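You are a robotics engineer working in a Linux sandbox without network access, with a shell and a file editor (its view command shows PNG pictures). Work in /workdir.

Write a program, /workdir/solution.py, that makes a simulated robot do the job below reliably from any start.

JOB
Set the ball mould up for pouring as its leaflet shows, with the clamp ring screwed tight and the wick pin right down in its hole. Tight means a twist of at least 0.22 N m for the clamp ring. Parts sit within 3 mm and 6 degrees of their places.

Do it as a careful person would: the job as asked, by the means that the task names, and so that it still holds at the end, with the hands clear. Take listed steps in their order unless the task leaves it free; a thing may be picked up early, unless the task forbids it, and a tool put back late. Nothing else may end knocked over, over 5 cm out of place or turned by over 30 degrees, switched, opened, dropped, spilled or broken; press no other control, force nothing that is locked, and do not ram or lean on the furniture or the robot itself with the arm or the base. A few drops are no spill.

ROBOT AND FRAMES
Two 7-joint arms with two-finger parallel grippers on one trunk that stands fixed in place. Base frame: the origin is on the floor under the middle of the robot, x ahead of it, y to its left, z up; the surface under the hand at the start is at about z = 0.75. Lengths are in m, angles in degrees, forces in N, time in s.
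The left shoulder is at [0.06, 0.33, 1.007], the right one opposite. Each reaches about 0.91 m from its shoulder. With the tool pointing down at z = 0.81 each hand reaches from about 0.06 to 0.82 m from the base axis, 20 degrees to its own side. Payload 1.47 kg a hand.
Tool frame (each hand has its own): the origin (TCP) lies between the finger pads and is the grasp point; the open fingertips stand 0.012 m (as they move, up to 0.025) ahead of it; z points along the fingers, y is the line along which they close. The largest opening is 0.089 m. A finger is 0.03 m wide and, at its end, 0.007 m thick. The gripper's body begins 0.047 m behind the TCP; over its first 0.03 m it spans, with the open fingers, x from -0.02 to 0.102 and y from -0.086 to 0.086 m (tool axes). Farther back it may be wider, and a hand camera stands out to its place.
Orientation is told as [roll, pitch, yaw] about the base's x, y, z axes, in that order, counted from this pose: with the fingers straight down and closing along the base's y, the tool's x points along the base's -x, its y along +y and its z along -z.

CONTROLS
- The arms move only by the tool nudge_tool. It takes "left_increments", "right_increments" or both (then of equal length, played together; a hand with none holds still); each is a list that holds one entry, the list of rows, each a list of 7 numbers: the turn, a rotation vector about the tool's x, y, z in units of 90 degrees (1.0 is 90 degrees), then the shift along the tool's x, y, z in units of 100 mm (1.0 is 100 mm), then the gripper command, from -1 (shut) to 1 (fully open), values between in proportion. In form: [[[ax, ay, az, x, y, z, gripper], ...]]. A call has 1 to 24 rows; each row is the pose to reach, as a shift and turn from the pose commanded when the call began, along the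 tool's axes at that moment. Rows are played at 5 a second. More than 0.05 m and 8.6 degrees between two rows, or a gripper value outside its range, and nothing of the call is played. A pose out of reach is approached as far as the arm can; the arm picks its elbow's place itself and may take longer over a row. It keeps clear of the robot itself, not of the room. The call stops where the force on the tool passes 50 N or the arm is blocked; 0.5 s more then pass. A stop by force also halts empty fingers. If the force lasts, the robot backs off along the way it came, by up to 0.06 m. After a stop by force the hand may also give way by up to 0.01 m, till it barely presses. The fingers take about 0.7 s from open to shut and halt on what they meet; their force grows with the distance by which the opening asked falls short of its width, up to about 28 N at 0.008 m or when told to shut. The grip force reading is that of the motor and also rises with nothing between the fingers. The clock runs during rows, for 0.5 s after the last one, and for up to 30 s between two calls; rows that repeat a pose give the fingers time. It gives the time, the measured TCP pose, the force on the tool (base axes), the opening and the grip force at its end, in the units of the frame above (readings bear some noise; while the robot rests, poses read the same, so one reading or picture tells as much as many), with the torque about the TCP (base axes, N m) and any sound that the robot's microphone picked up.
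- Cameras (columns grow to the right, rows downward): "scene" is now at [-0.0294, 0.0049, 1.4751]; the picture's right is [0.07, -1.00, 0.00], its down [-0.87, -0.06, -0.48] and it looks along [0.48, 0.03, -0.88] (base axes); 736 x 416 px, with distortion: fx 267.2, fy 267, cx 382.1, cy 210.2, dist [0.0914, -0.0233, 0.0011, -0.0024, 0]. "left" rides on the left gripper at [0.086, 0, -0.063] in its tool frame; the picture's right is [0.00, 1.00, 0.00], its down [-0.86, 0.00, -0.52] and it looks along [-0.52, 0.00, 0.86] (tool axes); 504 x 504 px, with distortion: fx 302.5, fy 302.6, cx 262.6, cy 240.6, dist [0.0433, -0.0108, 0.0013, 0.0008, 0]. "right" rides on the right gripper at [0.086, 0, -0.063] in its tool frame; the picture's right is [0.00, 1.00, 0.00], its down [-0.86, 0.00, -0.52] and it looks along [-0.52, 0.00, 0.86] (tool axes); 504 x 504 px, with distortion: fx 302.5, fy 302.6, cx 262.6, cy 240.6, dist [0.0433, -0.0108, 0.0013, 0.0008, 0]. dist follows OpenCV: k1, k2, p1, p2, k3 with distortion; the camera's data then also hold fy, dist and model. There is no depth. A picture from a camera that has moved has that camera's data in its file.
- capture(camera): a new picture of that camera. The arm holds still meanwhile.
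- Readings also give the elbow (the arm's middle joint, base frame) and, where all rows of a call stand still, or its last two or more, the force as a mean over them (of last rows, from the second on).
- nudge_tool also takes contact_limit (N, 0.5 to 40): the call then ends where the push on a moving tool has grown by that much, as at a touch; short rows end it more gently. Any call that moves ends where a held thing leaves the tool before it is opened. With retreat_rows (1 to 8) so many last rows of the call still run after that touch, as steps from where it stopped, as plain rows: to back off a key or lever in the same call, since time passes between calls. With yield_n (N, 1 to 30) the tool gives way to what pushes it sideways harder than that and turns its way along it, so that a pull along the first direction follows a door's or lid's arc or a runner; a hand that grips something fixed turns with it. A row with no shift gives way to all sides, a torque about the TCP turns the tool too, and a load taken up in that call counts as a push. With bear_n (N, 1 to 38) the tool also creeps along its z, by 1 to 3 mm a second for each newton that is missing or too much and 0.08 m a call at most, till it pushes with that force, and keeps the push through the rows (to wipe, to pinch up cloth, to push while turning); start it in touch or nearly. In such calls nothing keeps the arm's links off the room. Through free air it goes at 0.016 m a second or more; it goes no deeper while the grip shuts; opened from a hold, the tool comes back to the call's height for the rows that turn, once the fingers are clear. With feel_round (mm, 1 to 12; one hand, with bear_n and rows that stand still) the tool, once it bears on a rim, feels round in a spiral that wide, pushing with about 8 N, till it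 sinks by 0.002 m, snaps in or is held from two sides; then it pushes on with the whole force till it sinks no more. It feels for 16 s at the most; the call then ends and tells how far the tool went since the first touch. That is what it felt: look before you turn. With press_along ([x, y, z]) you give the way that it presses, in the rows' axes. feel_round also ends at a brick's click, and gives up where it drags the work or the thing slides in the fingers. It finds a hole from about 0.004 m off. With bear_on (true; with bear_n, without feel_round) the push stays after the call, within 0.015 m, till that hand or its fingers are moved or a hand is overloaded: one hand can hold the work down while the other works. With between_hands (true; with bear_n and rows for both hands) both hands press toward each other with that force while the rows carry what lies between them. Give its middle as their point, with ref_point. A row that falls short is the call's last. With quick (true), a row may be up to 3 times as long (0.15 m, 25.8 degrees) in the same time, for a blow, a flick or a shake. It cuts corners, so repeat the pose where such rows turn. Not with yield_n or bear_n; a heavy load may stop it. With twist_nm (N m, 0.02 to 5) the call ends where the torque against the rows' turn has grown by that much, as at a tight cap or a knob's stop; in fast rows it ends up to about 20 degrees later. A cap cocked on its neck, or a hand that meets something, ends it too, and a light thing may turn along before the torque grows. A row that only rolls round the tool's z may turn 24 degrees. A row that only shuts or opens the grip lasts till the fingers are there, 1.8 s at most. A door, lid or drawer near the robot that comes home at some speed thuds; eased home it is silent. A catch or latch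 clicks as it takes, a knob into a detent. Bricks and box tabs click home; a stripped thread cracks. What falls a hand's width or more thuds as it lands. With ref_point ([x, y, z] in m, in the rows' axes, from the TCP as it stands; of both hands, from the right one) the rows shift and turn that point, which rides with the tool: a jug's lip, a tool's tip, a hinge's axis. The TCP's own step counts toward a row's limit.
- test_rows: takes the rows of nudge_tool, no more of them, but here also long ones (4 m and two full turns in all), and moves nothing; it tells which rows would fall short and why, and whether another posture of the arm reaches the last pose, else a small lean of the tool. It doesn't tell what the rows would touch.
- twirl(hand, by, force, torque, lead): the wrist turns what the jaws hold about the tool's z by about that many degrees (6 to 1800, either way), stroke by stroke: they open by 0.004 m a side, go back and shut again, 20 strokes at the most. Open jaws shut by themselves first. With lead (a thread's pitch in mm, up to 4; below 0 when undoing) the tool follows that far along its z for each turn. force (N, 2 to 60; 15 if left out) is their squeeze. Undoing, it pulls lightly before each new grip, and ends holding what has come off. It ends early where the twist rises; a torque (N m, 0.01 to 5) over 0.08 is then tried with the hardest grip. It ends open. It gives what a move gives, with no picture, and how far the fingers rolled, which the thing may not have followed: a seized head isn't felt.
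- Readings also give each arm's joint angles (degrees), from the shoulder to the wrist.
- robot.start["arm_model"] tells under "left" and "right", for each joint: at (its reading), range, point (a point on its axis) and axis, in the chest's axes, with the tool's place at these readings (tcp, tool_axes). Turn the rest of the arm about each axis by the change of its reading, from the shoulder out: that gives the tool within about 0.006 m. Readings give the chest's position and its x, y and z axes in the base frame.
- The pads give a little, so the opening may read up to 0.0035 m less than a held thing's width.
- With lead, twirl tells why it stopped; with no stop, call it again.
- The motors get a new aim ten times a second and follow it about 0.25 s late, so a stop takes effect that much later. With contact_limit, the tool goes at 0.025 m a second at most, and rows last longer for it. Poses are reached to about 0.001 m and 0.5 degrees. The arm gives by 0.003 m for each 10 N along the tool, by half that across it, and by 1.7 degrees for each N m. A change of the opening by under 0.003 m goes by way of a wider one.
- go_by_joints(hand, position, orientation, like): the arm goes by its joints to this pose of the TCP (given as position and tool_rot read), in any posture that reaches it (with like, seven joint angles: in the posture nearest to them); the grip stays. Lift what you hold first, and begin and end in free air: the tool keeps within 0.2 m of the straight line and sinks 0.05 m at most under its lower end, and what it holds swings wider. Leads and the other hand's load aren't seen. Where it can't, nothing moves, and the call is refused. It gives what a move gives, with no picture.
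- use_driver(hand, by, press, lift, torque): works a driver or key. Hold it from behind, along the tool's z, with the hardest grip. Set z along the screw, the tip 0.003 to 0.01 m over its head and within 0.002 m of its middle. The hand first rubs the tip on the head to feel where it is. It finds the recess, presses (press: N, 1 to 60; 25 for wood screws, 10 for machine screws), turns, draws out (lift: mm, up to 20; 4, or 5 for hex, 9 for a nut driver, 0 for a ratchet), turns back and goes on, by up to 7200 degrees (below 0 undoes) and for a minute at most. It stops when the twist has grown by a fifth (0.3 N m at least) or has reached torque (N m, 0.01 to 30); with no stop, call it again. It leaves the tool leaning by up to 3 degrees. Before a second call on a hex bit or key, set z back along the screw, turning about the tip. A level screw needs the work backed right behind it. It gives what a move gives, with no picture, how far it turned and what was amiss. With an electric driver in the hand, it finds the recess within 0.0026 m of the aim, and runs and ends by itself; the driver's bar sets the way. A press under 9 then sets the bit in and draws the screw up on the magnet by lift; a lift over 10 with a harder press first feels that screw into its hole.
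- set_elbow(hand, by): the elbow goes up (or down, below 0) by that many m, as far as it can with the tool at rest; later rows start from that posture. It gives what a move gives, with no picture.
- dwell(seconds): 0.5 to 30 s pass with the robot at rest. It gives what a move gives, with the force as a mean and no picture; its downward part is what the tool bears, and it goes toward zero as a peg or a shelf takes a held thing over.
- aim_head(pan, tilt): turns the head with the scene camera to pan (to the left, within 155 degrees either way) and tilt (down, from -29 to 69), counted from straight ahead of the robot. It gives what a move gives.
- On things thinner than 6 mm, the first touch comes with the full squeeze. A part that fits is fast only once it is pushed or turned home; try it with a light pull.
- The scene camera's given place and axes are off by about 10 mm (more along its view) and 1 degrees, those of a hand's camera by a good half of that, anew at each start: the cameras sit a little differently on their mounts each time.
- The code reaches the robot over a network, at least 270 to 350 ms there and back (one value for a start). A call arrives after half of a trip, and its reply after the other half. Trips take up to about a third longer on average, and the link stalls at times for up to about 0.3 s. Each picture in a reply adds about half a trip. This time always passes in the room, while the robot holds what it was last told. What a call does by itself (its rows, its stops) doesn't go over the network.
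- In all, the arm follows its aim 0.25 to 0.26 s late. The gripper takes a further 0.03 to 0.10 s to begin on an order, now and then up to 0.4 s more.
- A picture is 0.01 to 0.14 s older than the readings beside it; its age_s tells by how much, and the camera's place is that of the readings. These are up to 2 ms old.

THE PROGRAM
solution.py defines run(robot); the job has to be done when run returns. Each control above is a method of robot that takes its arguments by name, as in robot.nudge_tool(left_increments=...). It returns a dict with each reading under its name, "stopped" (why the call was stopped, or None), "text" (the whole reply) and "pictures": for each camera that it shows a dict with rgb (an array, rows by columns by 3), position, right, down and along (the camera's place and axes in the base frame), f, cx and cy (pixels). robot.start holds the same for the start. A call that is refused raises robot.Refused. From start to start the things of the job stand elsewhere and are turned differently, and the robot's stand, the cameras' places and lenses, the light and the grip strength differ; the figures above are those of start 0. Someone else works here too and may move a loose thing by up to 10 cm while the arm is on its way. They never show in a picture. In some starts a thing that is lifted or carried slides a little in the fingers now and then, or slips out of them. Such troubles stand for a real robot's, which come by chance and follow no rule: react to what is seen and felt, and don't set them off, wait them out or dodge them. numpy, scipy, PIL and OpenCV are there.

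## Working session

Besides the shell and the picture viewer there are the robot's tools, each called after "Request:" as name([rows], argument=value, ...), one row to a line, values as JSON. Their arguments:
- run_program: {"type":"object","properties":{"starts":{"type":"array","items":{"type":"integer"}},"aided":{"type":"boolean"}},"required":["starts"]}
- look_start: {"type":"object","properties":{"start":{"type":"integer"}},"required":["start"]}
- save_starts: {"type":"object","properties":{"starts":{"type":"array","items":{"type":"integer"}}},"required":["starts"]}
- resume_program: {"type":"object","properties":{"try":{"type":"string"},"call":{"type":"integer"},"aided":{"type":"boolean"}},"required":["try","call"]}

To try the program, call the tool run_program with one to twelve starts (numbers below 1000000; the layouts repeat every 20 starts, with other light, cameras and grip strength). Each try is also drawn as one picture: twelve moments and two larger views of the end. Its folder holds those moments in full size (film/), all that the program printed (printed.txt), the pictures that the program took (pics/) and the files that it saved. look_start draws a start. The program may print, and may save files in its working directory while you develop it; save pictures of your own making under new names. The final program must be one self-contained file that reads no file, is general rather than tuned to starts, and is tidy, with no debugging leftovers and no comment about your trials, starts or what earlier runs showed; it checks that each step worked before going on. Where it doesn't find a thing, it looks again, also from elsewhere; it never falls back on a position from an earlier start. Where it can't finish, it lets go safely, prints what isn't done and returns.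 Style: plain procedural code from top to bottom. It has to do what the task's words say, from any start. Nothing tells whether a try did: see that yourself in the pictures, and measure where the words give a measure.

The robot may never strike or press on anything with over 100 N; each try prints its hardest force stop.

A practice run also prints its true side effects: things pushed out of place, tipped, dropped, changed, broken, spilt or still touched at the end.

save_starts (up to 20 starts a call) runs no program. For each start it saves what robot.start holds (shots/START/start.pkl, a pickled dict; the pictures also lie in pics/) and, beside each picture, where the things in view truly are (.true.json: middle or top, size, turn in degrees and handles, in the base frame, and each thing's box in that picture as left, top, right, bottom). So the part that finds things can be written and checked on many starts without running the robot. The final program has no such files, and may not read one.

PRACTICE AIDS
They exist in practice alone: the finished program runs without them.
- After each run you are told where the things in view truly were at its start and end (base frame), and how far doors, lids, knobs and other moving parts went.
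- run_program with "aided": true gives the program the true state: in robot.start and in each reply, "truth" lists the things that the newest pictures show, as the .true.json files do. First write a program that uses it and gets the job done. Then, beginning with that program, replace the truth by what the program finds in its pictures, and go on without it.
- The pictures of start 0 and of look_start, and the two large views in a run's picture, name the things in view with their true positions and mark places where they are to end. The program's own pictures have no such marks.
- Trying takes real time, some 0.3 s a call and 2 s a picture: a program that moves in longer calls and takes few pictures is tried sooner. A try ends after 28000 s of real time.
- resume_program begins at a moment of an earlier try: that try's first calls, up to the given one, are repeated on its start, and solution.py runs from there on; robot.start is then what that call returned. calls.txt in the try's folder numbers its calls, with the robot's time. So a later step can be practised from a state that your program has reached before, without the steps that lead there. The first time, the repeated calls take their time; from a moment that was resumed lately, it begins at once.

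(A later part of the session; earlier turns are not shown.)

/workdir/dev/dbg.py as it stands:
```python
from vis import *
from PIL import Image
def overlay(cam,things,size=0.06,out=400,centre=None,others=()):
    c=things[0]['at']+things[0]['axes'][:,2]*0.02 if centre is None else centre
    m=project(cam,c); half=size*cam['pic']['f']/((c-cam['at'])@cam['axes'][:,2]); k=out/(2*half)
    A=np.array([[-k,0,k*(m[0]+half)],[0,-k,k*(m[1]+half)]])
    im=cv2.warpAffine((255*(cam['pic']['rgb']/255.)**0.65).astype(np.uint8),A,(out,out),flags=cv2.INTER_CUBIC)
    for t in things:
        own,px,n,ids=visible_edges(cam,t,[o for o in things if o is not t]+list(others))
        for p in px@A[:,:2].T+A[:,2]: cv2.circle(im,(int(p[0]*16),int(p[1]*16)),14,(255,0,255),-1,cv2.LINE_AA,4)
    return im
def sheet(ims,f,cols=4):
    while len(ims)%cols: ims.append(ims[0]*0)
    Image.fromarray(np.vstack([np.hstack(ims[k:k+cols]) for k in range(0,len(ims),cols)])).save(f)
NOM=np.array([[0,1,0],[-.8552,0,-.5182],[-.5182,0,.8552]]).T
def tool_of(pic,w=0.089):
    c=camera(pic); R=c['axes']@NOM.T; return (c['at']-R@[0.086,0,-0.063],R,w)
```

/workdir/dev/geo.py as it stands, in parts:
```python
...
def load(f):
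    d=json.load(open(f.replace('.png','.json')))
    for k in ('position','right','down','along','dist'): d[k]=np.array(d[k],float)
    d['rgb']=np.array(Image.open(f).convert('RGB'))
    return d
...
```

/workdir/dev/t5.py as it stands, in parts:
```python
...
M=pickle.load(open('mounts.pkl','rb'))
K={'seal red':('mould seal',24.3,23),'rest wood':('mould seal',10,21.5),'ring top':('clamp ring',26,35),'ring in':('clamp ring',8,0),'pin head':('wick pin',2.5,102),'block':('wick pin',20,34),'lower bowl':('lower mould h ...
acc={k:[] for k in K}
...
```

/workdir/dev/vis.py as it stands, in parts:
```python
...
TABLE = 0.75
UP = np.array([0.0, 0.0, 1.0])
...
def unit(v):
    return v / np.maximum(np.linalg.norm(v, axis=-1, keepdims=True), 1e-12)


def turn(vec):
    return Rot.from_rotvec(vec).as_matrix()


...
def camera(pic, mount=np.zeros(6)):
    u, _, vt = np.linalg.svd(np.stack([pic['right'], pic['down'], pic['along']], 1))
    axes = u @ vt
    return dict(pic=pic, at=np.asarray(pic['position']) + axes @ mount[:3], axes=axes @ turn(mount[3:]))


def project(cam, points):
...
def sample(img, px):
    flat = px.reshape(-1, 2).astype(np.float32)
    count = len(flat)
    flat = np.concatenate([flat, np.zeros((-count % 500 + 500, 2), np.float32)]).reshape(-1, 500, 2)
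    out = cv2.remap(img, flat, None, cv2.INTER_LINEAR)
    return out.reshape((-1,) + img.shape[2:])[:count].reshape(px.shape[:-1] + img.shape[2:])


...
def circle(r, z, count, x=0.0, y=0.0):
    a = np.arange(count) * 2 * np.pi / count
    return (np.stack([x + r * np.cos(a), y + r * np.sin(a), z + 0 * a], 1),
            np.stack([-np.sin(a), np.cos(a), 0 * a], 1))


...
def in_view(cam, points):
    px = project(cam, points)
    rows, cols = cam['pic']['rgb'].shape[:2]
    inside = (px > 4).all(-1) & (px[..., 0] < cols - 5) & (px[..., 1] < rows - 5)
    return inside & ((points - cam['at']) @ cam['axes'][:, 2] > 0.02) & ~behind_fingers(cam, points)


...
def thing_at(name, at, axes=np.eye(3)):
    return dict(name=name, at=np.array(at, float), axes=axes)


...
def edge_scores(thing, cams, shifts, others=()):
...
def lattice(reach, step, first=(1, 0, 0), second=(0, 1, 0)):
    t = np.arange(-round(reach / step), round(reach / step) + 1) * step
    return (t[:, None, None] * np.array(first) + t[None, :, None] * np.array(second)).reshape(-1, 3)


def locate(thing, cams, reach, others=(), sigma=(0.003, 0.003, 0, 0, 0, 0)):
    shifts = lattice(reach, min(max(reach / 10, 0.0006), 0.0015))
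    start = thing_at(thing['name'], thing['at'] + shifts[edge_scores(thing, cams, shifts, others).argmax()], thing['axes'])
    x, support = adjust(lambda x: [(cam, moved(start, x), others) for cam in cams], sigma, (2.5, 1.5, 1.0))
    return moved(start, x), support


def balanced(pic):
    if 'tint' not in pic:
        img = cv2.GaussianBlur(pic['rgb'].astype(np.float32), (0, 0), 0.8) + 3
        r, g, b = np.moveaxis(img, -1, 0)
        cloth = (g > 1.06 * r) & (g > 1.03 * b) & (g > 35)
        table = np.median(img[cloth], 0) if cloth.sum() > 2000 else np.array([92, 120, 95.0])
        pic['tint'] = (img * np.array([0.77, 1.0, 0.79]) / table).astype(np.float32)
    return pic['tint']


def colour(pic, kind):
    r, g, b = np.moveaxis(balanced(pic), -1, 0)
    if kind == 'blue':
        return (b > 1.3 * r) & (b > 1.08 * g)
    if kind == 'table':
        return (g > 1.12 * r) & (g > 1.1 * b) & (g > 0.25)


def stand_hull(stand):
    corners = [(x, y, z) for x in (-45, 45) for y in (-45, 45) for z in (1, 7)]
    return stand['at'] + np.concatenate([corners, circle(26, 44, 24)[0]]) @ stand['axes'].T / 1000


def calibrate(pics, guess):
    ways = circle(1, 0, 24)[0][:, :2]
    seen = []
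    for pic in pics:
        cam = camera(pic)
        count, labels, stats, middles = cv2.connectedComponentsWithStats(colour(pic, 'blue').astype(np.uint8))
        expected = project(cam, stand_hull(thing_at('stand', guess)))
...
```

```bash
cd /workdir/dev; python3 - <<'EOF'
s=open('vis.py').read()
a=s.index('def balanced('); b=s.index('def stand_hull')
s=s[:a]+'''def colour(pic, kind):
    if 'colours' not in pic:
        img = cv2.GaussianBlur(pic['rgb'].astype(np.float32), (0, 0), 0.9) + 3
        r, g, b = np.moveaxis(img, -1, 0)
        cloth = (g > 1.06 * r) & (g > 1.03 * b) & (g > 35)
        table = np.median(img[cloth], 0) if cloth.sum() > 2000 else np.array([92, 120, 95.0])
        light, red, blue = g / table[1], 0.86 * r / g * table[1] / table[0], 0.79 * b / g * table[1] / table[2]
        green = (red > 0.7) & (red < 0.95) & (blue > 0.66) & (blue < 0.88) & (light > 0.2)
        grey = ~green & (red > 0.85) & (red < 1.45) & (blue > 0.83) & (blue < 1.2)
        pic['colours'] = {name: mask.astype(np.float32) for name, mask in dict(
            table=green, metal=grey & (light > 0.3), paper=grey & (light > 0.7),
            black=(light < 0.3) & (red < 1.4) & (blue < 1.4) | grey & (light < 0.8) & (red < 1.08) & (blue > 0.92),
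            blue=(blue > 1.15 * red) & (blue > 1.12), red=(red > 1.75) & (blue > 0.55),
            yellow=(blue < 0.52) & (red > 0.95) & (red < 1.7) & (light > 0.25),
            wood=(red > 1.08) & (red < 1.7) & (blue > 0.5) & (blue < 0.83)).items()}
    return pic['colours'][kind]


'''+s[b:]
open('vis.py','w').write(s)
EOF
cat > find.py <<'EOF'


MAP_CELL, MAP_SIZE = 0.004, 240
LEAFLET_WIDTH, LEAFLET_HEIGHT, LEAFLET_LEAN = 0.42, 0.265, math.radians(20)
LOOKS = {
    'lower': dict(colour='metal', spots=[(0, 0, 24), (10, 0, 40)], size=0.02),
    'upper': dict(colour='metal', spots=[], size=0.02),
}


def map_points(middle, z):
    t = (np.arange(MAP_SIZE) - MAP_SIZE / 2) * MAP_CELL
    x, y = np.meshgrid(middle[0] + t, middle[1] + t, indexing='ij')
    return np.stack([x, y, z + 0 * x], -1)


def share(cams, kind, points):
    """For each point: the views that see this colour there, and the views that see it at all."""
    hits, views = np.zeros(points.shape[:-1], np.float32), np.zeros(points.shape[:-1], np.float32)
    for cam in cams:
        seen = in_view(cam, points)
        hits += seen * sample(colour(cam['pic'], kind), project(cam, points))
        views += seen
    return hits, views


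def fraction(cams, kind, points):
    hits, views = share(cams, kind, points)
    return hits / np.maximum(views, 1)


def disc(outer, inner=-1.0):
    t = np.arange(-math.ceil(outer / MAP_CELL), math.ceil(outer / MAP_CELL) + 1) * MAP_CELL
    r = np.hypot(t[:, None], t)
    kernel = ((r <= outer) & (r > inner)).astype(np.float32)
    return kernel / kernel.sum()


def find_leaflet(cams, middle):
    points = map_points(middle, TABLE + 0.002)
    table, paper = fraction(cams, 'table', points), fraction(cams, 'paper', points)
    t = np.arange(MAP_SIZE) - MAP_SIZE / 2
    best, found = 0.25, None
    for yaw in np.radians(np.arange(-90, 90, 1.5)):
        axes = turn(UP * yaw)
        cells = (t[:, None, None] * axes[:2, 0] + t[:, None] * axes[:2, 1] + MAP_SIZE / 2)[..., ::-1]
        near, far = sample(table, cells), sample(paper, cells)
        edge = np.roll(near, 2, 0) * (far + np.roll(far, -1, 0)) / 2 - 0.3 * np.roll(far, 1, 0)
        merit = cv2.blur(edge, (round(LEAFLET_WIDTH / MAP_CELL), 1), borderType=cv2.BORDER_CONSTANT)
        merit *= (t[:, None] > 0) & (np.hypot(t[:, None], t) * MAP_CELL < 0.35)
        if merit.max() > best:
            i, j = np.unravel_index(merit.argmax(), merit.shape)
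            best, found = merit.max(), thing_at('leaflet', middle + axes @ [t[i] - 1, t[j], 0] * MAP_CELL, axes)
    return found


def resting(name, lying=False):
    """The ways a part can rest: (height of its foot's middle above the table, axes)."""
    if not lying:
        return [(z, np.eye(3)) for z in PARTS[name]['rests']]
    return [(z, turn(UP * yaw) @ turn(np.array([0, math.radians(tilt), 0])))
            for z, tilt in PARTS[name]['lies'] for yaw in np.radians(np.arange(0, 360, 15) if tilt < 170 else [0])]


def holder(thing):
    name = PARTS[thing['name']].get('holder')
    on_it = name and abs(thing['at'][2] - TABLE - PARTS[thing['name']]['rests'][0]) < 0.004 and thing['axes'][2, 2] > 0.95
    return [thing_at(name, [*thing['at'][:2], TABLE])] if on_it else []


def coloured(thing, cams):
    part = PARTS[thing['name']]
    points = np.concatenate([circle(r, z, 16)[0] for r, z in part['patches']]) / 1000
    hits, views = share(cams, part['colour'], thing['at'] + points @ thing['axes'].T)
    return hits.sum() / max(views.sum(), 8)


def middle_of(thing):
    return thing['at'] + thing['axes'][:, 2] * PARTS[thing['name']]['middle']


def best_views(cams, point, count):
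    around = point + circle(0.03, 0, 8)[0]
    merit = [in_view(cam, around).mean() * unit(cam['at'] - point)[2] ** 2 / np.linalg.norm(cam['at'] - point) ** 0.5
             * (in_view(cam, around).mean() > 0.6) for cam in cams]
    return [cams[k] for k in np.argsort(merit)[::-1][:count] if merit[k] > 0]


def find_part(name, cams, middle, taken=(), lying=False):
    part, poses = PARTS[name], resting(name, lying)
    heights = sorted({round(z + axes[2, 2] * part['middle'], 3) for z, axes in poses})
    beside = cv2.filter2D(fraction(cams, 'table', map_points(middle, TABLE)), -1, disc(0.075, 0.05))
    tried = []
    for height in heights:
        points = map_points(middle, TABLE + height)
        blob = cv2.filter2D(fraction(cams, part['colour'], points), -1, disc(*part['blob'])) * np.clip(beside / 0.45, 0, 1) ** 2
        for spot in taken:
            blob[np.linalg.norm(points[..., :2] - spot[:2], axis=-1) < 0.04] = 0
        for _ in range(5):
            spot = points[np.unravel_index(blob.argmax(), blob.shape)]
            if blob.max() < 0.15:
                break
            blob[np.linalg.norm(points - spot, axis=-1) < 0.035] = 0
            views = best_views(cams, spot, 3)
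            for z, axes in poses:
                if views and round(z + axes[2, 2] * part['middle'], 3) == height:
                    thing = thing_at(name, spot - axes[:, 2] * part['middle'], axes)
                    shifts = lattice(0.016, 0.002)
                    scores = edge_scores(thing, views, shifts, holder(thing))
                    thing['at'] += shifts[scores.argmax()]
                    tried.append((scores.max() * min(coloured(thing, views) / 0.5, 1), thing, views))
    best, found = 0.0, None
    for _, thing, views in sorted(tried, key=lambda entry: -entry[0])[:3]:
        thing, support = settle(thing, views, 0.002)
        merit = support * min(coloured(thing, views) / 0.5, 1)
        if merit > best:
            best, found = merit, thing
    return found, best


def settle(thing, cams, reach):
    lying = abs(thing['axes'][2, 2]) < 0.9
    sigma = (0.003, 0.003, 0, 0, 0, 0.2 * lying)
    if thing['name'] == 'pin' and not lying:
        sigma = (0.003, 0.003, 0, 0.01, 0.01, 0)
    return locate(thing, cams, reach, holder(thing), sigma)


PARTS = {
    'lower': dict(title='lower mould half', colour='metal', patches=[(8, 30), (15, 38), (21, 40)], middle=0.03, blob=(0.022,),
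                  rests=[0.0], lies=[(0.0215, 79), (0.041, 180)]),
    'seal': dict(title='seal', colour='red', patches=[(24.3, 4)], middle=0.004, blob=(0.028, 0.02), holder='rest',
                 rests=[0.018, 0.0], lies=[]),
    'upper': dict(title='upper mould half', colour='metal', patches=[(24, 8), (13, 47), (9, 40)], middle=0.022, blob=(0.022,),
                  rests=[0.0], lies=[(0.025, 105.5), (0.048, 180)]),
    'ring': dict(title='clamp ring', colour='black', patches=[(26, 33), (28, 25)], middle=0.025, blob=(0.031, 0.018),
                 rests=[0.0], lies=[(0.03, 90), (0.035, 180)]),
    'pin': dict(title='wick pin', colour='yellow', patches=[(3, 87), (3, 94)], middle=0.09, blob=(0.005,), holder='block',
                rests=[0.008], lies=[(0.0015, 86.9)]),
}
EOF
cat > t6.py <<'EOF'
import pickle,time
from dbg import *
exec(open('find.py').read())
np.set_printoptions(suppress=True,linewidth=170,precision=2)
M=pickle.load(open('mounts.pkl','rb'))
ims=[]
NM={'lower':'lower mould half','upper':'upper mould half','seal':'mould seal','ring':'clamp ring','pin':'wick pin'}
for s in (0,1,6,9):
    d=pickle.load(open(f'../runs/005_start{s}/log.pkl','rb')); T={t['name']:t for t in d['truth']}
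    for L in d['log'][1:]: L['pic']['tool']=tool_of(L['pic'])
    cams=[camera(L['pic'],M[s,L['hand']]) for L in d['log'] if L['tag']=='survey']
    allc=[camera(L['pic'],M[s,L['hand']]) for L in d['log'] if L['tag'] in('survey','cal')]
    mid=d['stand']*[1,1,0]+[0,0,0.75]
    t0=time.time(); lf=find_leaflet(allc,mid); print(s,'leaflet',lf['at']*1e3,np.degrees(np.arctan2(lf['axes'][1,0],lf['axes'][0,0])),T.get('ball mould leaflet'),time.time()-t0)
    for n in PARTS:
        t0=time.time(); t,m=find_part(n,cams,mid,[mid]); t1=time.time()-t0
        t2,m2=find_part(n,cams,mid,[mid,t['at']])
        print('   ',n,(t['at']-T[NM[n]]['centre'])[:2]*1e3,t['at'][2],'%.2f %.1fs'%(m,t1),'second',t2 and t2['at'],'%.2f'%m2)
    hits,views=share(allc,'table',map_points(mid,TABLE))
    ims.append(cv2.resize(np.dstack([(hits>0.6)*255,(views>0)*128,fraction(allc,'paper',map_points(mid,TABLE))*255]).astype(np.uint8)[::-1,::-1],(420,420),interpolation=0))
sheet(ims,'../v/a.png')
EOF
python3 t6.py
```

```text
0 leaflet [557.96  92.86 750.  ] 6.000000000000001 {'name': 'ball mould leaflet', 'centre': [0.655, 0.098, 0.883], 'size': [0.42, 0.193, 0.265], 'yaw': -84.0, 'tilt': 0, 'foot_top_z': [0.75, 1.015]} 3.8599894046783447
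    lower [-0.67 -0.14] 0.75 0.63 1.5s second [ 0.27 -0.02  0.75] 0.28
    seal [-0.96 -0.33] 0.768 0.56 1.6s second [ 0.47 -0.28  0.77] 0.06
    upper [0.37 0.26] 0.75 0.65 1.2s second [0.56 0.27 0.75] 0.36
    ring [0.83 0.3 ] 0.75 0.74 1.0s second [0.19 0.18 0.75] 0.16
    pin [ 1.09 -0.47] 0.758 0.87 1.2s second [0.43 0.32 0.76] 0.16
1 leaflet [696.11 -23.68 750.  ] 12.0 None 3.8079729080200195
    lower [ 1.61 -0.17] 0.75 0.69 1.3s second [ 0.44 -0.01  0.75] 0.26
    seal [-0.71 -0.29] 0.768 0.50 1.2s second [ 0.28 -0.21  0.75] 0.25
    upper [-91.3  106.67] 0.75 0.35 0.9s second [0.69 0.17 0.75] 0.24
    ring [0.31 0.46] 0.75 0.57 1.0s second [ 0.28 -0.15  0.75] 0.19
    pin [-0.53 -1.15] 0.758 0.85 0.8s second [0.45 0.22 0.76] 0.04
6 leaflet [810.58 -88.61 750.  ] -57.0 None 3.047234058380127
    lower [ 0.71 -0.17] 0.75 0.58 1.2s second [0.5  0.07 0.75] 0.29
    seal [1.34 1.39] 0.768 0.54 1.3s second [0.5  0.25 0.75] 0.20
    upper [-0.14  1.7 ] 0.75 0.52 0.9s second [ 0.52 -0.04  0.75] 0.26
    ring [-1.39 -0.52] 0.75 0.62 0.7s second [0.37 0.12 0.75] 0.17
    pin [-0.73 -0.66] 0.758 0.76 0.7s second [0.78 0.19 0.76] 0.19
9 leaflet [557.32 115.3  750.  ] -4.5 {'name': 'ball mould leaflet', 'centre': [0.653, 0.106, 0.883], 'size': [0.42, 0.193, 0.265], 'yaw': -94.0, 'tilt': 0, 'foot_top_z': [0.75, 1.015]} 2.9355525970458984
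    lower [0.05 0.5 ] 0.75 0.57 1.1s second [ 0.56 -0.16  0.75] 0.38
    seal [ 1.62 -0.53] 0.768 0.62 1.5s second [0.22 0.3  0.75] 0.01
    upper [-0.12 -0.01] 0.75 0.82 1.0s second [ 0.35 -0.02  0.75] 0.29
    ring [-0.44  0.35] 0.75 0.67 0.8s second [0.2  0.12 0.75] 0.12
    pin [-1.21  0.18] 0.758 0.83 0.8s second [0.35 0.27 0.76] 0.02
```

View /workdir/v/a.png

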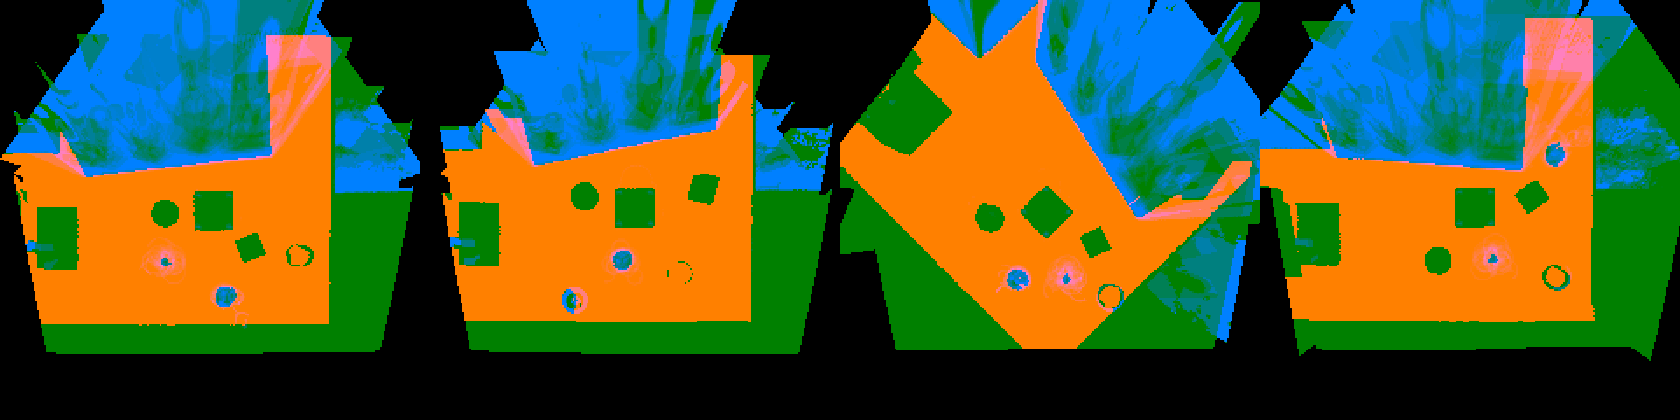

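```bash
cd /workdir/dev; wc -l *.py; cat vis.py
```

```text
   46 ba.py
   17 dbg.py
   12 dbgrun.py
   13 e1.py
   11 e2.py
   52 e3.py
   54 e4.py
  140 find.py
   80 g1.py
   26 geo.py
   33 lib0.py
   18 m1.py
   14 mont.py
  130 mot.py
   11 show.py
   29 t1.py
    7 t2.py
   23 t3.py
   36 t4.py
   15 t5.py
   21 t6.py
  316 vis.py
 1104 total
import math
import cv2
import numpy as np
from scipy.optimize import least_squares
from scipy.spatial.transform import Rotation as Rot

TABLE = 0.75
UP = np.array([0.0, 0.0, 1.0])
DOWN_POSE = np.diag([-1.0, 1.0, -1.0])

SHAPES = {
    'stand': dict(
        body=[(0, 0), (45, 0), (45, 8), (26, 8), (26, 44), (25, 45), (23, 45), (23, 8), (0, 8)],
        rims=[(22.95, 44.9), (25.8, 8)],
        walls=[(25.8, 10, 25.8, 42)]),
    'lower': dict(
        body=[(0, 0), (20.5, 0), (22, 1.5), (22, 22), (26, 22), (26, 30), (22, 30), (22, 40), (21, 41),
              (19.3, 41), (17, 31), (10, 24), (0, 21)],
        rims=[(19.3, 40.7), (22.1, 39.9), (26.05, 29.9), (22.05, 29.9), (26, 21.8), (21.9, 1.5), (3.2, 21.4)],
        walls=[(26, 23, 26, 29), (22, 3, 22, 20), (22, 31, 22, 39)]),
    'seal': dict(
        body=[(22.6, 0), (26, 0), (26, 5), (22.6, 5)],
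        rims=[(25.95, 4.9), (22.6, 4.7), (25.9, 0.1), (22.6, 0)],
        walls=[(25.9, 1, 25.9, 4)]),
    'upper': dict(
        body=[(0, 0), (26, 0), (26, 8.5), (22, 8.5), (20.5, 15), (16.5, 22), (11.2, 26), (11.2, 41), (15, 48),
              (12.3, 48), (7.5, 40), (7.5, 20), (0, 20)],
        rims=[(15.05, 47.7), (12.35, 47.7), (26.1, 8.5), (22.2, 8.5), (26.05, -0.2), (11.3, 25.5)],
        walls=[(26, 1, 26, 7), (11.2, 27, 11.2, 40), (11.8, 42, 14.6, 47)]),
    'ring': dict(
        body=[(26.4, 0), (29.5, 0), (29.5, 35), (23, 35), (23, 32), (26.4, 32)],
        rims=[(23.05, 34.9), (29.25, 34.8), (29.3, 0), (26.4, 0.7)],
        walls=[(29.7, 2, 29.7, 33)]),
    'pin': dict(
        body=[(0, 0), (1.5, 0), (1.5, 82), (6, 82), (6, 98), (0, 98)],
        rims=[(5.8, 96.9), (5.8, 82.7)],
        walls=[(5.85, 84, 5.85, 96), (1.45, 2, 1.45, 80)]),
    'rest': dict(
        body=[(0, 0), (32, 0), (32, 7.5), (24, 7.5), (24, 18), (20, 18), (20, 21.5), (0, 21.5)],
        rims=[(31.75, 7.4), (31.9, 0), (19.7, 21.4)], walls=[]),
    'block': dict(body=[(0, 0), (28, 0), (28, 34), (0, 34)], rims=[], walls=[]),
}
PLATE, PLATE_TOP, BOLT_AT, BOLT_R, BOLT_TOP = 44.7, 7.2, 35.9, 3.8, 8.5
CELL = 0.25


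def unit(v):
    return v / np.maximum(np.linalg.norm(v, axis=-1, keepdims=True), 1e-12)


def turn(vec):
    return Rot.from_rotvec(vec).as_matrix()


def solid(name):
    shape = SHAPES[name]
    if 'raster' not in shape:
        img = np.zeros((480, 240), np.uint8)
        outline = np.array(shape['body'], float) / CELL + [0, 20]
        cv2.fillPoly(img, [np.round(outline).astype(np.int32)], 1)
        shape['raster'] = cv2.erode(img, np.ones((5, 5), np.uint8), borderType=cv2.BORDER_REPLICATE) > 0
    return shape['raster']


def camera(pic, mount=np.zeros(6)):
    u, _, vt = np.linalg.svd(np.stack([pic['right'], pic['down'], pic['along']], 1))
    axes = u @ vt
    return dict(pic=pic, at=np.asarray(pic['position']) + axes @ mount[:3], axes=axes @ turn(mount[3:]))


def project(cam, points):
    pic = cam['pic']
    q = (np.asarray(points) - cam['at']) @ cam['axes']
    depth = np.maximum(q[..., 2], 1e-3)
    x, y = np.clip(q[..., 0] / depth, -1.9, 1.9), np.clip(q[..., 1] / depth, -1.9, 1.9)
    k1, k2, p1, p2, k3 = pic.get('dist', np.zeros(5))
    r2 = np.minimum(x * x + y * y, 3.0)
    k = 1 + r2 * (k1 + r2 * (k2 + r2 * k3))
    xd = x * k + 2 * p1 * x * y + p2 * (r2 + 2 * x * x)
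    yd = y * k + p1 * (r2 + 2 * y * y) + 2 * p2 * x * y
    return np.stack([pic['f'] * xd + pic['cx'], pic.get('fy', pic['f']) * yd + pic['cy']], -1)


def sample(img, px):
    flat = px.reshape(-1, 2).astype(np.float32)
    count = len(flat)
    flat = np.concatenate([flat, np.zeros((-count % 500 + 500, 2), np.float32)]).reshape(-1, 500, 2)
    out = cv2.remap(img, flat, None, cv2.INTER_LINEAR)
    return out.reshape((-1,) + img.shape[2:])[:count].reshape(px.shape[:-1] + img.shape[2:])


def slopes(pic):
    if 'slopes' not in pic:
        img = cv2.GaussianBlur(pic['rgb'].astype(np.float32), (0, 0), 0.6)
        level = np.sqrt(cv2.GaussianBlur(img.mean(2), (0, 0), 5) / 100 + 0.1)[..., None]
        pic['slopes'] = [cv2.Scharr(img, -1, *d) / 32 / level for d in ((1, 0), (0, 1))]
    return pic['slopes']


def contrast(pic, px, normal):
    gx, gy = slopes(pic)
    return np.linalg.norm(sample(gx, px) * normal[..., :1] + sample(gy, px) * normal[..., 1:], axis=-1)


def circle(r, z, count, x=0.0, y=0.0):
    a = np.arange(count) * 2 * np.pi / count
    return (np.stack([x + r * np.cos(a), y + r * np.sin(a), z + 0 * a], 1),
            np.stack([-np.sin(a), np.cos(a), 0 * a], 1))


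def outline(thing, eye):
    """points and tangents in the thing's own frame"""
    shape = SHAPES[thing['name']]
    eye = (eye - thing['at']) @ thing['axes'] * 1000
    pieces = [circle(r, z, int(12 + 2.2 * r)) for r, z in shape['rims']]
    far, heading = math.hypot(eye[0], eye[1]), math.atan2(eye[1], eye[0])
    for r0, z0, r1, z1 in shape['walls']:
        s = (r1 - r0) / (z1 - z0)
        z = np.linspace(z0, z1, int(2 + (z1 - z0) / 1.5))
        r = r0 + s * (z - z0)
        c = (r + s * (eye[2] - z)) / max(far, 1e-6)
        z, r, c = z[abs(c) < 0.9], r[abs(c) < 0.9], c[abs(c) < 0.9]
        a = np.r_[heading + np.arccos(c), heading - np.arccos(c)]
        z, r = np.r_[z, z], np.r_[r, r]
        pieces.append((np.stack([r * np.cos(a), r * np.sin(a), z], 1),
                       np.stack([s * np.cos(a), s * np.sin(a), 1 + 0 * a], 1)))
    if thing['name'] == 'stand':
        t = np.linspace(-0.93, 0.93, 24) * PLATE
        for k in range(4):
            quarter = turn(UP * k * np.pi / 2)
            near = (eye @ quarter)[0] > PLATE + 0.35 * eye[2]
            for z in (PLATE_TOP, 0.0) if near else (PLATE_TOP,):
                pieces.append((np.stack([PLATE + 0 * t, t, z + 0 * t], 1) @ quarter.T, np.tile(quarter[:, 1], (24, 1))))
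            pieces.append(circle(BOLT_R, BOLT_TOP, 14, *(quarter @ [BOLT_AT, BOLT_AT, 0])[:2]))
    ids = np.concatenate([np.full(len(p), k) for k, (p, _) in enumerate(pieces)])
    return np.concatenate([p for p, _ in pieces]) / 1000, np.concatenate([t for _, t in pieces]), ids


def hidden(points, eye, things):
    path = points[:, None] + unit(eye - points)[:, None] * np.r_[1:12:0.7, 12:110:1.5][:, None] / 1000
    out = np.zeros(len(points), bool)
    for thing in things:
        q = (path - thing['at']) @ thing['axes'] * (1000 / CELL)
        col = np.minimum(np.hypot(q[..., 0], q[..., 1]) + 0.5, 239).astype(int)
        row = np.clip(q[..., 2] + 20.5, 0, 479).astype(int)
        out |= solid(thing['name'])[row, col].any(1)
    return out


def behind_fingers(cam, points):
    pic = cam['pic']
    if 'tool' not in pic:
        return np.zeros(points.shape[:-1], bool)
    at, axes, width = pic['tool']
    eye, q = (cam['at'] - at) @ axes, (points - at) @ axes
    tip = 0.026 - 0.012 * (width / 0.089) ** 2
    out = np.zeros(points.shape[:-1], bool)
    for half, inner, outer, front in ((0.0165, width / 2 - 0.001, width / 2 + 0.011, tip),
                                      (0.018, width / 2 - 0.001, width / 2 + 0.03, tip - 0.02),
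                                      (0.025, 0.0, 0.09, -0.04)):
        for side in (1, -1):
            way = (q - eye) * [1, side, 1] + 1e-9
            a = (np.array([-half, inner, -0.1]) - eye * [1, side, 1]) / way
            b = (np.array([half, outer, front]) - eye * [1, side, 1]) / way
            enter, leave = np.minimum(a, b).max(-1), np.maximum(a, b).min(-1)
            out |= (enter < leave) & (enter < 1) & (leave > 0)
    return out


def in_view(cam, points):
    px = project(cam, points)
    rows, cols = cam['pic']['rgb'].shape[:2]
    inside = (px > 4).all(-1) & (px[..., 0] < cols - 5) & (px[..., 1] < rows - 5)
    return inside & ((points - cam['at']) @ cam['axes'][:, 2] > 0.02) & ~behind_fingers(cam, points)


def visible_edges(cam, thing, others=()):
    own, tangent, ids = outline(thing, cam['at'])
    points = thing['at'] + own @ thing['axes'].T
    keep = in_view(cam, points) & ~hidden(points, cam['at'], [thing, *others])
    own, points, tangent = own[keep], points[keep], tangent[keep] @ thing['axes'].T
    px = project(cam, points)
    along = unit(project(cam, points + tangent * 1e-4) - px)
    return own, px, np.stack([-along[:, 1], along[:, 0]], 1), ids[keep]


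def snap(pic, px, normal, reach):
    steps = np.arange(-reach - 0.5, reach + 0.6, 0.5)
    c = contrast(pic, px[:, None] + normal[:, None] * steps[:, None], normal[:, None])
    mid = c[:, 1:-1]
    peak = (mid >= c[:, :-2]) & (mid > c[:, 2:])
    merit = peak * mid / (mid + 8) * np.exp(-0.5 * (steps[1:-1] / (0.8 * reach)) ** 2)
    k, i = merit.argmax(1), np.arange(len(px))
    at = px + normal * steps[k + 1][:, None]
    a, b, c = contrast(pic, at + normal * np.array([-0.8, 0, 0.8])[:, None, None], normal)
    shift = np.clip(0.4 * (c - a) / np.maximum(2 * b - a - c, 1e-3), -0.5, 0.5)
    weight = (merit[i, k] > 0) * np.clip((b - 2.5) / 10, 0, 1)
    return at + normal * shift[:, None], weight


def thing_at(name, at, axes=np.eye(3)):
    return dict(name=name, at=np.array(at, float), axes=axes)


def moved(thing, x, frame=np.eye(3), pivot=0.0):
    spin = turn(frame @ x[3:6])
    arm = thing['axes'][:, 2] * pivot
    return thing_at(thing['name'], thing['at'] + frame @ x[:3] + arm - spin @ arm, spin @ thing['axes'])


def adjust(build, sigma, reaches, x=None):
    sigma = np.asarray(sigma, float)
    x = np.zeros(len(sigma)) if x is None else np.array(x, float)
    free = np.flatnonzero(sigma)
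    for reach in reaches:
        views = build(x)
        edges = [visible_edges(*view) for view in views]
        snaps = [snap(cam['pic'], px, normal, reach) for (cam, *_), (_, px, normal, _) in zip(views, edges)]

        def misses(views):
            return np.concatenate([((project(cam, thing['at'] + own @ thing['axes'].T) - goal) * normal).sum(1)
                                   for (cam, thing, _), (own, _, normal, _), (goal, _) in zip(views, edges, snaps)])

        miss, weight = misses(views), np.concatenate([w for _, w in snaps])
        if len(miss) < 12:
            return x, 0.0
        slope = np.stack([(misses(build(x + np.eye(len(x))[k] * 1e-5)) - miss) / 1e-5 for k in free], 1)
        step = np.zeros(len(free))
        for spread in np.geomspace(reach, 0.35 * reach, 8):
            w = weight / (1 + ((miss + slope @ step) / spread) ** 2)
            step = -np.linalg.solve(slope.T @ (slope * w[:, None]) + np.diag(sigma[free] ** -2.0),
                                    slope.T @ (w * miss) + x[free] / sigma[free] ** 2)
        x[free] += step
    return x, float(np.mean((abs(miss + slope @ step) < 0.7) * np.minimum(3 * weight, 1)))


def edge_scores(thing, cams, shifts, others=()):
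    total, count = np.zeros(len(shifts)), 0
    for cam in cams:
        own, _, normal, _ = visible_edges(cam, thing, others)
        every = 1 + len(own) // 220
        own, normal = own[::every], normal[::every]
        px = project(cam, thing['at'] + own @ thing['axes'].T + shifts[:, None])
        gx, gy = (sample(g, px) for g in slopes(cam['pic']))
        across = ((gx * normal[:, :1] + gy * normal[:, 1:]) ** 2).sum(-1)
        energy = (gx * gx + gy * gy).sum(-1)
        total += ((2 * across - energy) / (energy + 60)).sum(1)
        count += len(own)
    return total / max(count, 30)


def lattice(reach, step, first=(1, 0, 0), second=(0, 1, 0)):
    t = np.arange(-round(reach / step), round(reach / step) + 1) * step
    return (t[:, None, None] * np.array(first) + t[None, :, None] * np.array(second)).reshape(-1, 3)


def locate(thing, cams, reach, others=(), sigma=(0.003, 0.003, 0, 0, 0, 0)):
    shifts = lattice(reach, min(max(reach / 10, 0.0006), 0.0015))
    start = thing_at(thing['name'], thing['at'] + shifts[edge_scores(thing, cams, shifts, others).argmax()], thing['axes'])
    x, support = adjust(lambda x: [(cam, moved(start, x), others) for cam in cams], sigma, (2.5, 1.5, 1.0))
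    return moved(start, x), support


def colour(pic, kind):
    if 'colours' not in pic:
        img = cv2.GaussianBlur(pic['rgb'].astype(np.float32), (0, 0), 0.9) + 3
        r, g, b = np.moveaxis(img, -1, 0)
        cloth = (g > 1.06 * r) & (g > 1.03 * b) & (g > 35)
        table = np.median(img[cloth], 0) if cloth.sum() > 2000 else np.array([92, 120, 95.0])
        light, red, blue = g / table[1], 0.86 * r / g * table[1] / table[0], 0.79 * b / g * table[1] / table[2]
        green = (red > 0.7) & (red < 0.95) & (blue > 0.66) & (blue < 0.88) & (light > 0.2)
        grey = ~green & (red > 0.85) & (red < 1.45) & (blue > 0.83) & (blue < 1.2)
        pic['colours'] = {name: mask.astype(np.float32) for name, mask in dict(
            table=green, metal=grey & (light > 0.3), paper=grey & (light > 0.7),
            black=(light < 0.3) & (red < 1.4) & (blue < 1.4) | grey & (light < 0.8) & (red < 1.08) & (blue > 0.92),
            blue=(blue > 1.15 * red) & (blue > 1.12), red=(red > 1.75) & (blue > 0.55),
            yellow=(blue < 0.52) & (red > 0.95) & (red < 1.7) & (light > 0.25),
            wood=(red > 1.08) & (red < 1.7) & (blue > 0.5) & (blue < 0.83)).items()}
    return pic['colours'][kind]


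def stand_hull(stand):
    corners = [(x, y, z) for x in (-45, 45) for y in (-45, 45) for z in (1, 7)]
    return stand['at'] + np.concatenate([corners, circle(26, 44, 24)[0]]) @ stand['axes'].T / 1000


def calibrate(pics, guess):
    ways = circle(1, 0, 24)[0][:, :2]
    seen = []
    for pic in pics:
        cam = camera(pic)
        count, labels, stats, middles = cv2.connectedComponentsWithStats(colour(pic, 'blue').astype(np.uint8))
        expected = project(cam, stand_hull(thing_at('stand', guess)))
        area = cv2.contourArea(cv2.convexHull(expected.astype(np.float32)))
        off = np.linalg.norm(middles - expected.mean(0), axis=1)
        fits = (stats[:, 4] > 0.5 * area) & (stats[:, 4] < 1.5 * area) & (off < 0.7 * math.sqrt(area))
        if fits.any():
            blob = np.argwhere(labels == np.where(fits, off, np.inf).argmin())[:, ::-1]
            seen.append((pic, (blob @ ways.T).max(0)))
    if len(seen) < 3:
        return None

    def stand_of(x):
        return thing_at('stand', guess + x[6:9], turn(UP * x[9]))

    def misses(x):
        hull = stand_hull(stand_of(x))
        return np.concatenate([(project(camera(pic, x[:6]), hull) @ ways.T).max(0) - reach for pic, reach in seen]
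                              + [x[:9] / sigma[:9]])

    sigma = np.array([0.01, 0.01, 0.01, 0.008, 0.008, 0.008, 0.05, 0.05, 0.001, 1])
    x = min((least_squares(misses, np.eye(10)[9] * yaw, loss='soft_l1', x_scale=sigma) for yaw in (-0.5, 0, 0.5)),
            key=lambda fit: fit.cost).x
    sigma[8] = 0.0003
    x, support = adjust(lambda x: [(camera(pic, x[:6]), stand_of(x), ()) for pic, _ in seen], sigma, (2.5, 1.5, 1.5, 1.0), x)
    return x[:6], stand_of(x), support
```

```bash
cd /workdir/dev; cat mot.py; cat dbgrun.py
```

```text
CAMERA_AT = np.array([0.086, 0.0, -0.063])
CAMERA_AXES = np.array([[0, 1, 0], [-0.8552, 0, -0.5182], [-0.5182, 0, 0.8552]]).T
OPEN = 0.089
SIDE = {'left': 1, 'right': -1}
state = {}


def facing(yaw, pitch=0.0):
    return Rot.from_euler('yz', [pitch, yaw], degrees=True).as_matrix() @ DOWN_POSE


def tip_ahead(width):
    return 0.025 - 0.056 * (1 - math.sqrt(1 - ((width / 2 - 0.007) / 0.058) ** 2))


def call(control, **arguments):
    reply = getattr(state['robot'], control)(**arguments)
    state['reading'] = reply
    return reply


def tool(hand):
    reading = state['reading']
    axes = Rot.from_euler('xyz', reading[hand + '_tool_rot'], degrees=True).as_matrix() @ DOWN_POSE
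    return np.array(reading[hand + '_position']) + state['offset'][hand], axes


def opening(hand):
    return state['reading'][hand + '_gripper_width']


def rows_to(hand, waypoints, step, swing=7.5):
    start, frame = tool(hand)
    at, axes, rows = start, frame, []
    for goal, goal_axes in waypoints:
        spin = Rot.from_matrix(axes.T @ goal_axes).as_rotvec()
        count = math.ceil(max(np.linalg.norm(goal - at) / step, np.degrees(np.linalg.norm(spin)) / swing, 1e-6))
        for t in np.arange(1, count + 1) / count:
            rows.append([*Rot.from_matrix(frame.T @ axes @ turn(spin * t)).as_rotvec(degrees=True) / 90,
                         *(frame.T @ (at + (goal - at) * t - start) * 10), 2 * state['grip'][hand] / OPEN - 1])
        at, axes = goal, goal_axes
    return [[float(v) for v in row] for row in rows]


def play(hand, rows, **options):
    return call('nudge_tool', **{hand + '_increments': [rows]}, **options)


def move(hand, at, axes=None, step=0.035, within=None, **options):
    at, axes = np.array(at, float), tool(hand)[1] if axes is None else axes
    for _ in range(6):
        rows = rows_to(hand, [(at, axes)], step)
        reply = play(hand, (rows + rows[-1:])[:24], **options)
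        if reply['stopped']:
            return False
        if len(rows) < 24:
            break
    for _ in range(3 if within else 0):
        now, frame = tool(hand)
        if np.linalg.norm(now - at) < within and Rot.from_matrix(frame.T @ axes).magnitude() < 0.005:
            break
        if play(hand, rows_to(hand, [(at, axes)], step) * 2, **options)['stopped']:
            return False
    return True


def grip(hand, width, rows=4):
    state['grip'][hand] = float(np.clip(width, 0, OPEN))
    play(hand, [[0, 0, 0, 0, 0, 0, 2 * state['grip'][hand] / OPEN - 1]] * rows)
    return opening(hand)


def look(hand):
    pic = state['robot'].capture(camera=hand)['pictures'][hand]
    nominal = camera(pic)
    axes = nominal['axes'] @ CAMERA_AXES.T
    at = nominal['at'] - axes @ CAMERA_AT
    state['offsets'][hand].append(at - state['reading'][hand + '_position'])
    state['offset'][hand] = np.median(state['offsets'][hand], 0)
    pic['tool'] = (at, axes, opening(hand))
    return camera(pic, state['mount'][hand])


def park(hand):
    at, axes = tool(hand)
    if at[2] < 0.98:
        move(hand, [at[0], at[1], 1.0])
    move(hand, [0.28, 0.40 * SIDE[hand], 1.08], facing(0), step=0.045)


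def rectify(cam, img, xs, ys, z):
    x, y = np.meshgrid(xs, ys, indexing='ij')
    return sample(img, project(cam, np.stack([x, y, z + 0 * x], -1)))


def spot_stand(cam):
    xs, ys = np.arange(0.15, 0.95, 0.003), np.arange(-0.5, 0.5, 0.003)
    blue, table = (rectify(cam, colour(cam['pic'], kind).astype(np.float32), xs, ys, TABLE + 0.02) > 0.5 for kind in ('blue', 'table'))
    count, labels, stats, middles = cv2.connectedComponentsWithStats(blue.astype(np.uint8))
    best, found = 0.5, None
    for k in range(1, count):
        area = stats[k, 4] * 0.003 ** 2
        if 0.004 < area < 0.016:
            blob = (labels == k).astype(np.uint8)
            around = cv2.dilate(blob, np.ones((13, 13), np.uint8)) > cv2.dilate(blob, np.ones((5, 5), np.uint8))
            merit = table[around].mean() * min(area / 0.007, 1)
            if merit > best:
                best, found = merit, np.array([xs[0] + middles[k, 1] * 0.003, ys[0] + middles[k, 0] * 0.003, TABLE])
    return found


CALIBRATION_VIEWS = ((20, -20, -0.08, 0.0, 0.91), (-45, 10, -0.02, -0.04, 0.90), (-45, -15, 0.0, 0.08, 0.90),
                     (95, 0, -0.07, 0.03, 0.90), (95, -20, 0.01, -0.05, 0.91))


def begin(robot):
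    state.update(robot=robot, reading=robot.start, grip={h: OPEN for h in SIDE}, mount={h: np.zeros(6) for h in SIDE},
                 offset={h: np.zeros(3) for h in SIDE}, offsets={h: [] for h in SIDE}, stand={})


def calibrate_hand(hand, guess):
    side, pics = SIDE[hand], []
    move(hand, guess + [-0.1, 0.05 * side, 0.25], facing(0), step=0.045)
    for yaw, pitch, dx, dy, z in CALIBRATION_VIEWS:
        move(hand, [guess[0] + dx, guess[1] + dy * side, z], facing(yaw * side, pitch))
        pics.append(look(hand)['pic'])
    state['mount'][hand], state['stand'][hand], support = calibrate(pics, guess)
    return pics, support


import pickle
np.set_printoptions(suppress=True, linewidth=170, precision=2)
LOG = []
def keep(tag, hand, cam, things=()):
    LOG.append(dict(tag=tag, hand=hand, pic={k: v for k, v in cam['pic'].items() if k not in ('slopes', 'tint')}, mount=state['mount'].get(hand), things=list(things), reading={k: v for k, v in state['reading'].items() if k != 'pictures'}))
def dump():
    pickle.dump(dict(log=LOG, stand=state['stand'], mount=state['mount'], offset=state['offset']), open('log.pkl', 'wb'))
def rd(hand, tag=''):
    r = state['reading']
    print(tag, 't', r['time_s'], 'p', tool(hand)[0] * 1e3, r[hand + '_tool_rot'], 'F', r[hand + '_contact_force'], 'T', r[hand + '_wrist_torque'], 'w', r[hand + '_gripper_width'], r[hand + '_grasp_force'], r['stopped'], [(k, v) for k, v in r.items() if not any(s in k for s in ('left', 'right', 'chest', 'head', 'text', 'time_s', 'stopped', 'truth', 'pictures'))])
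```

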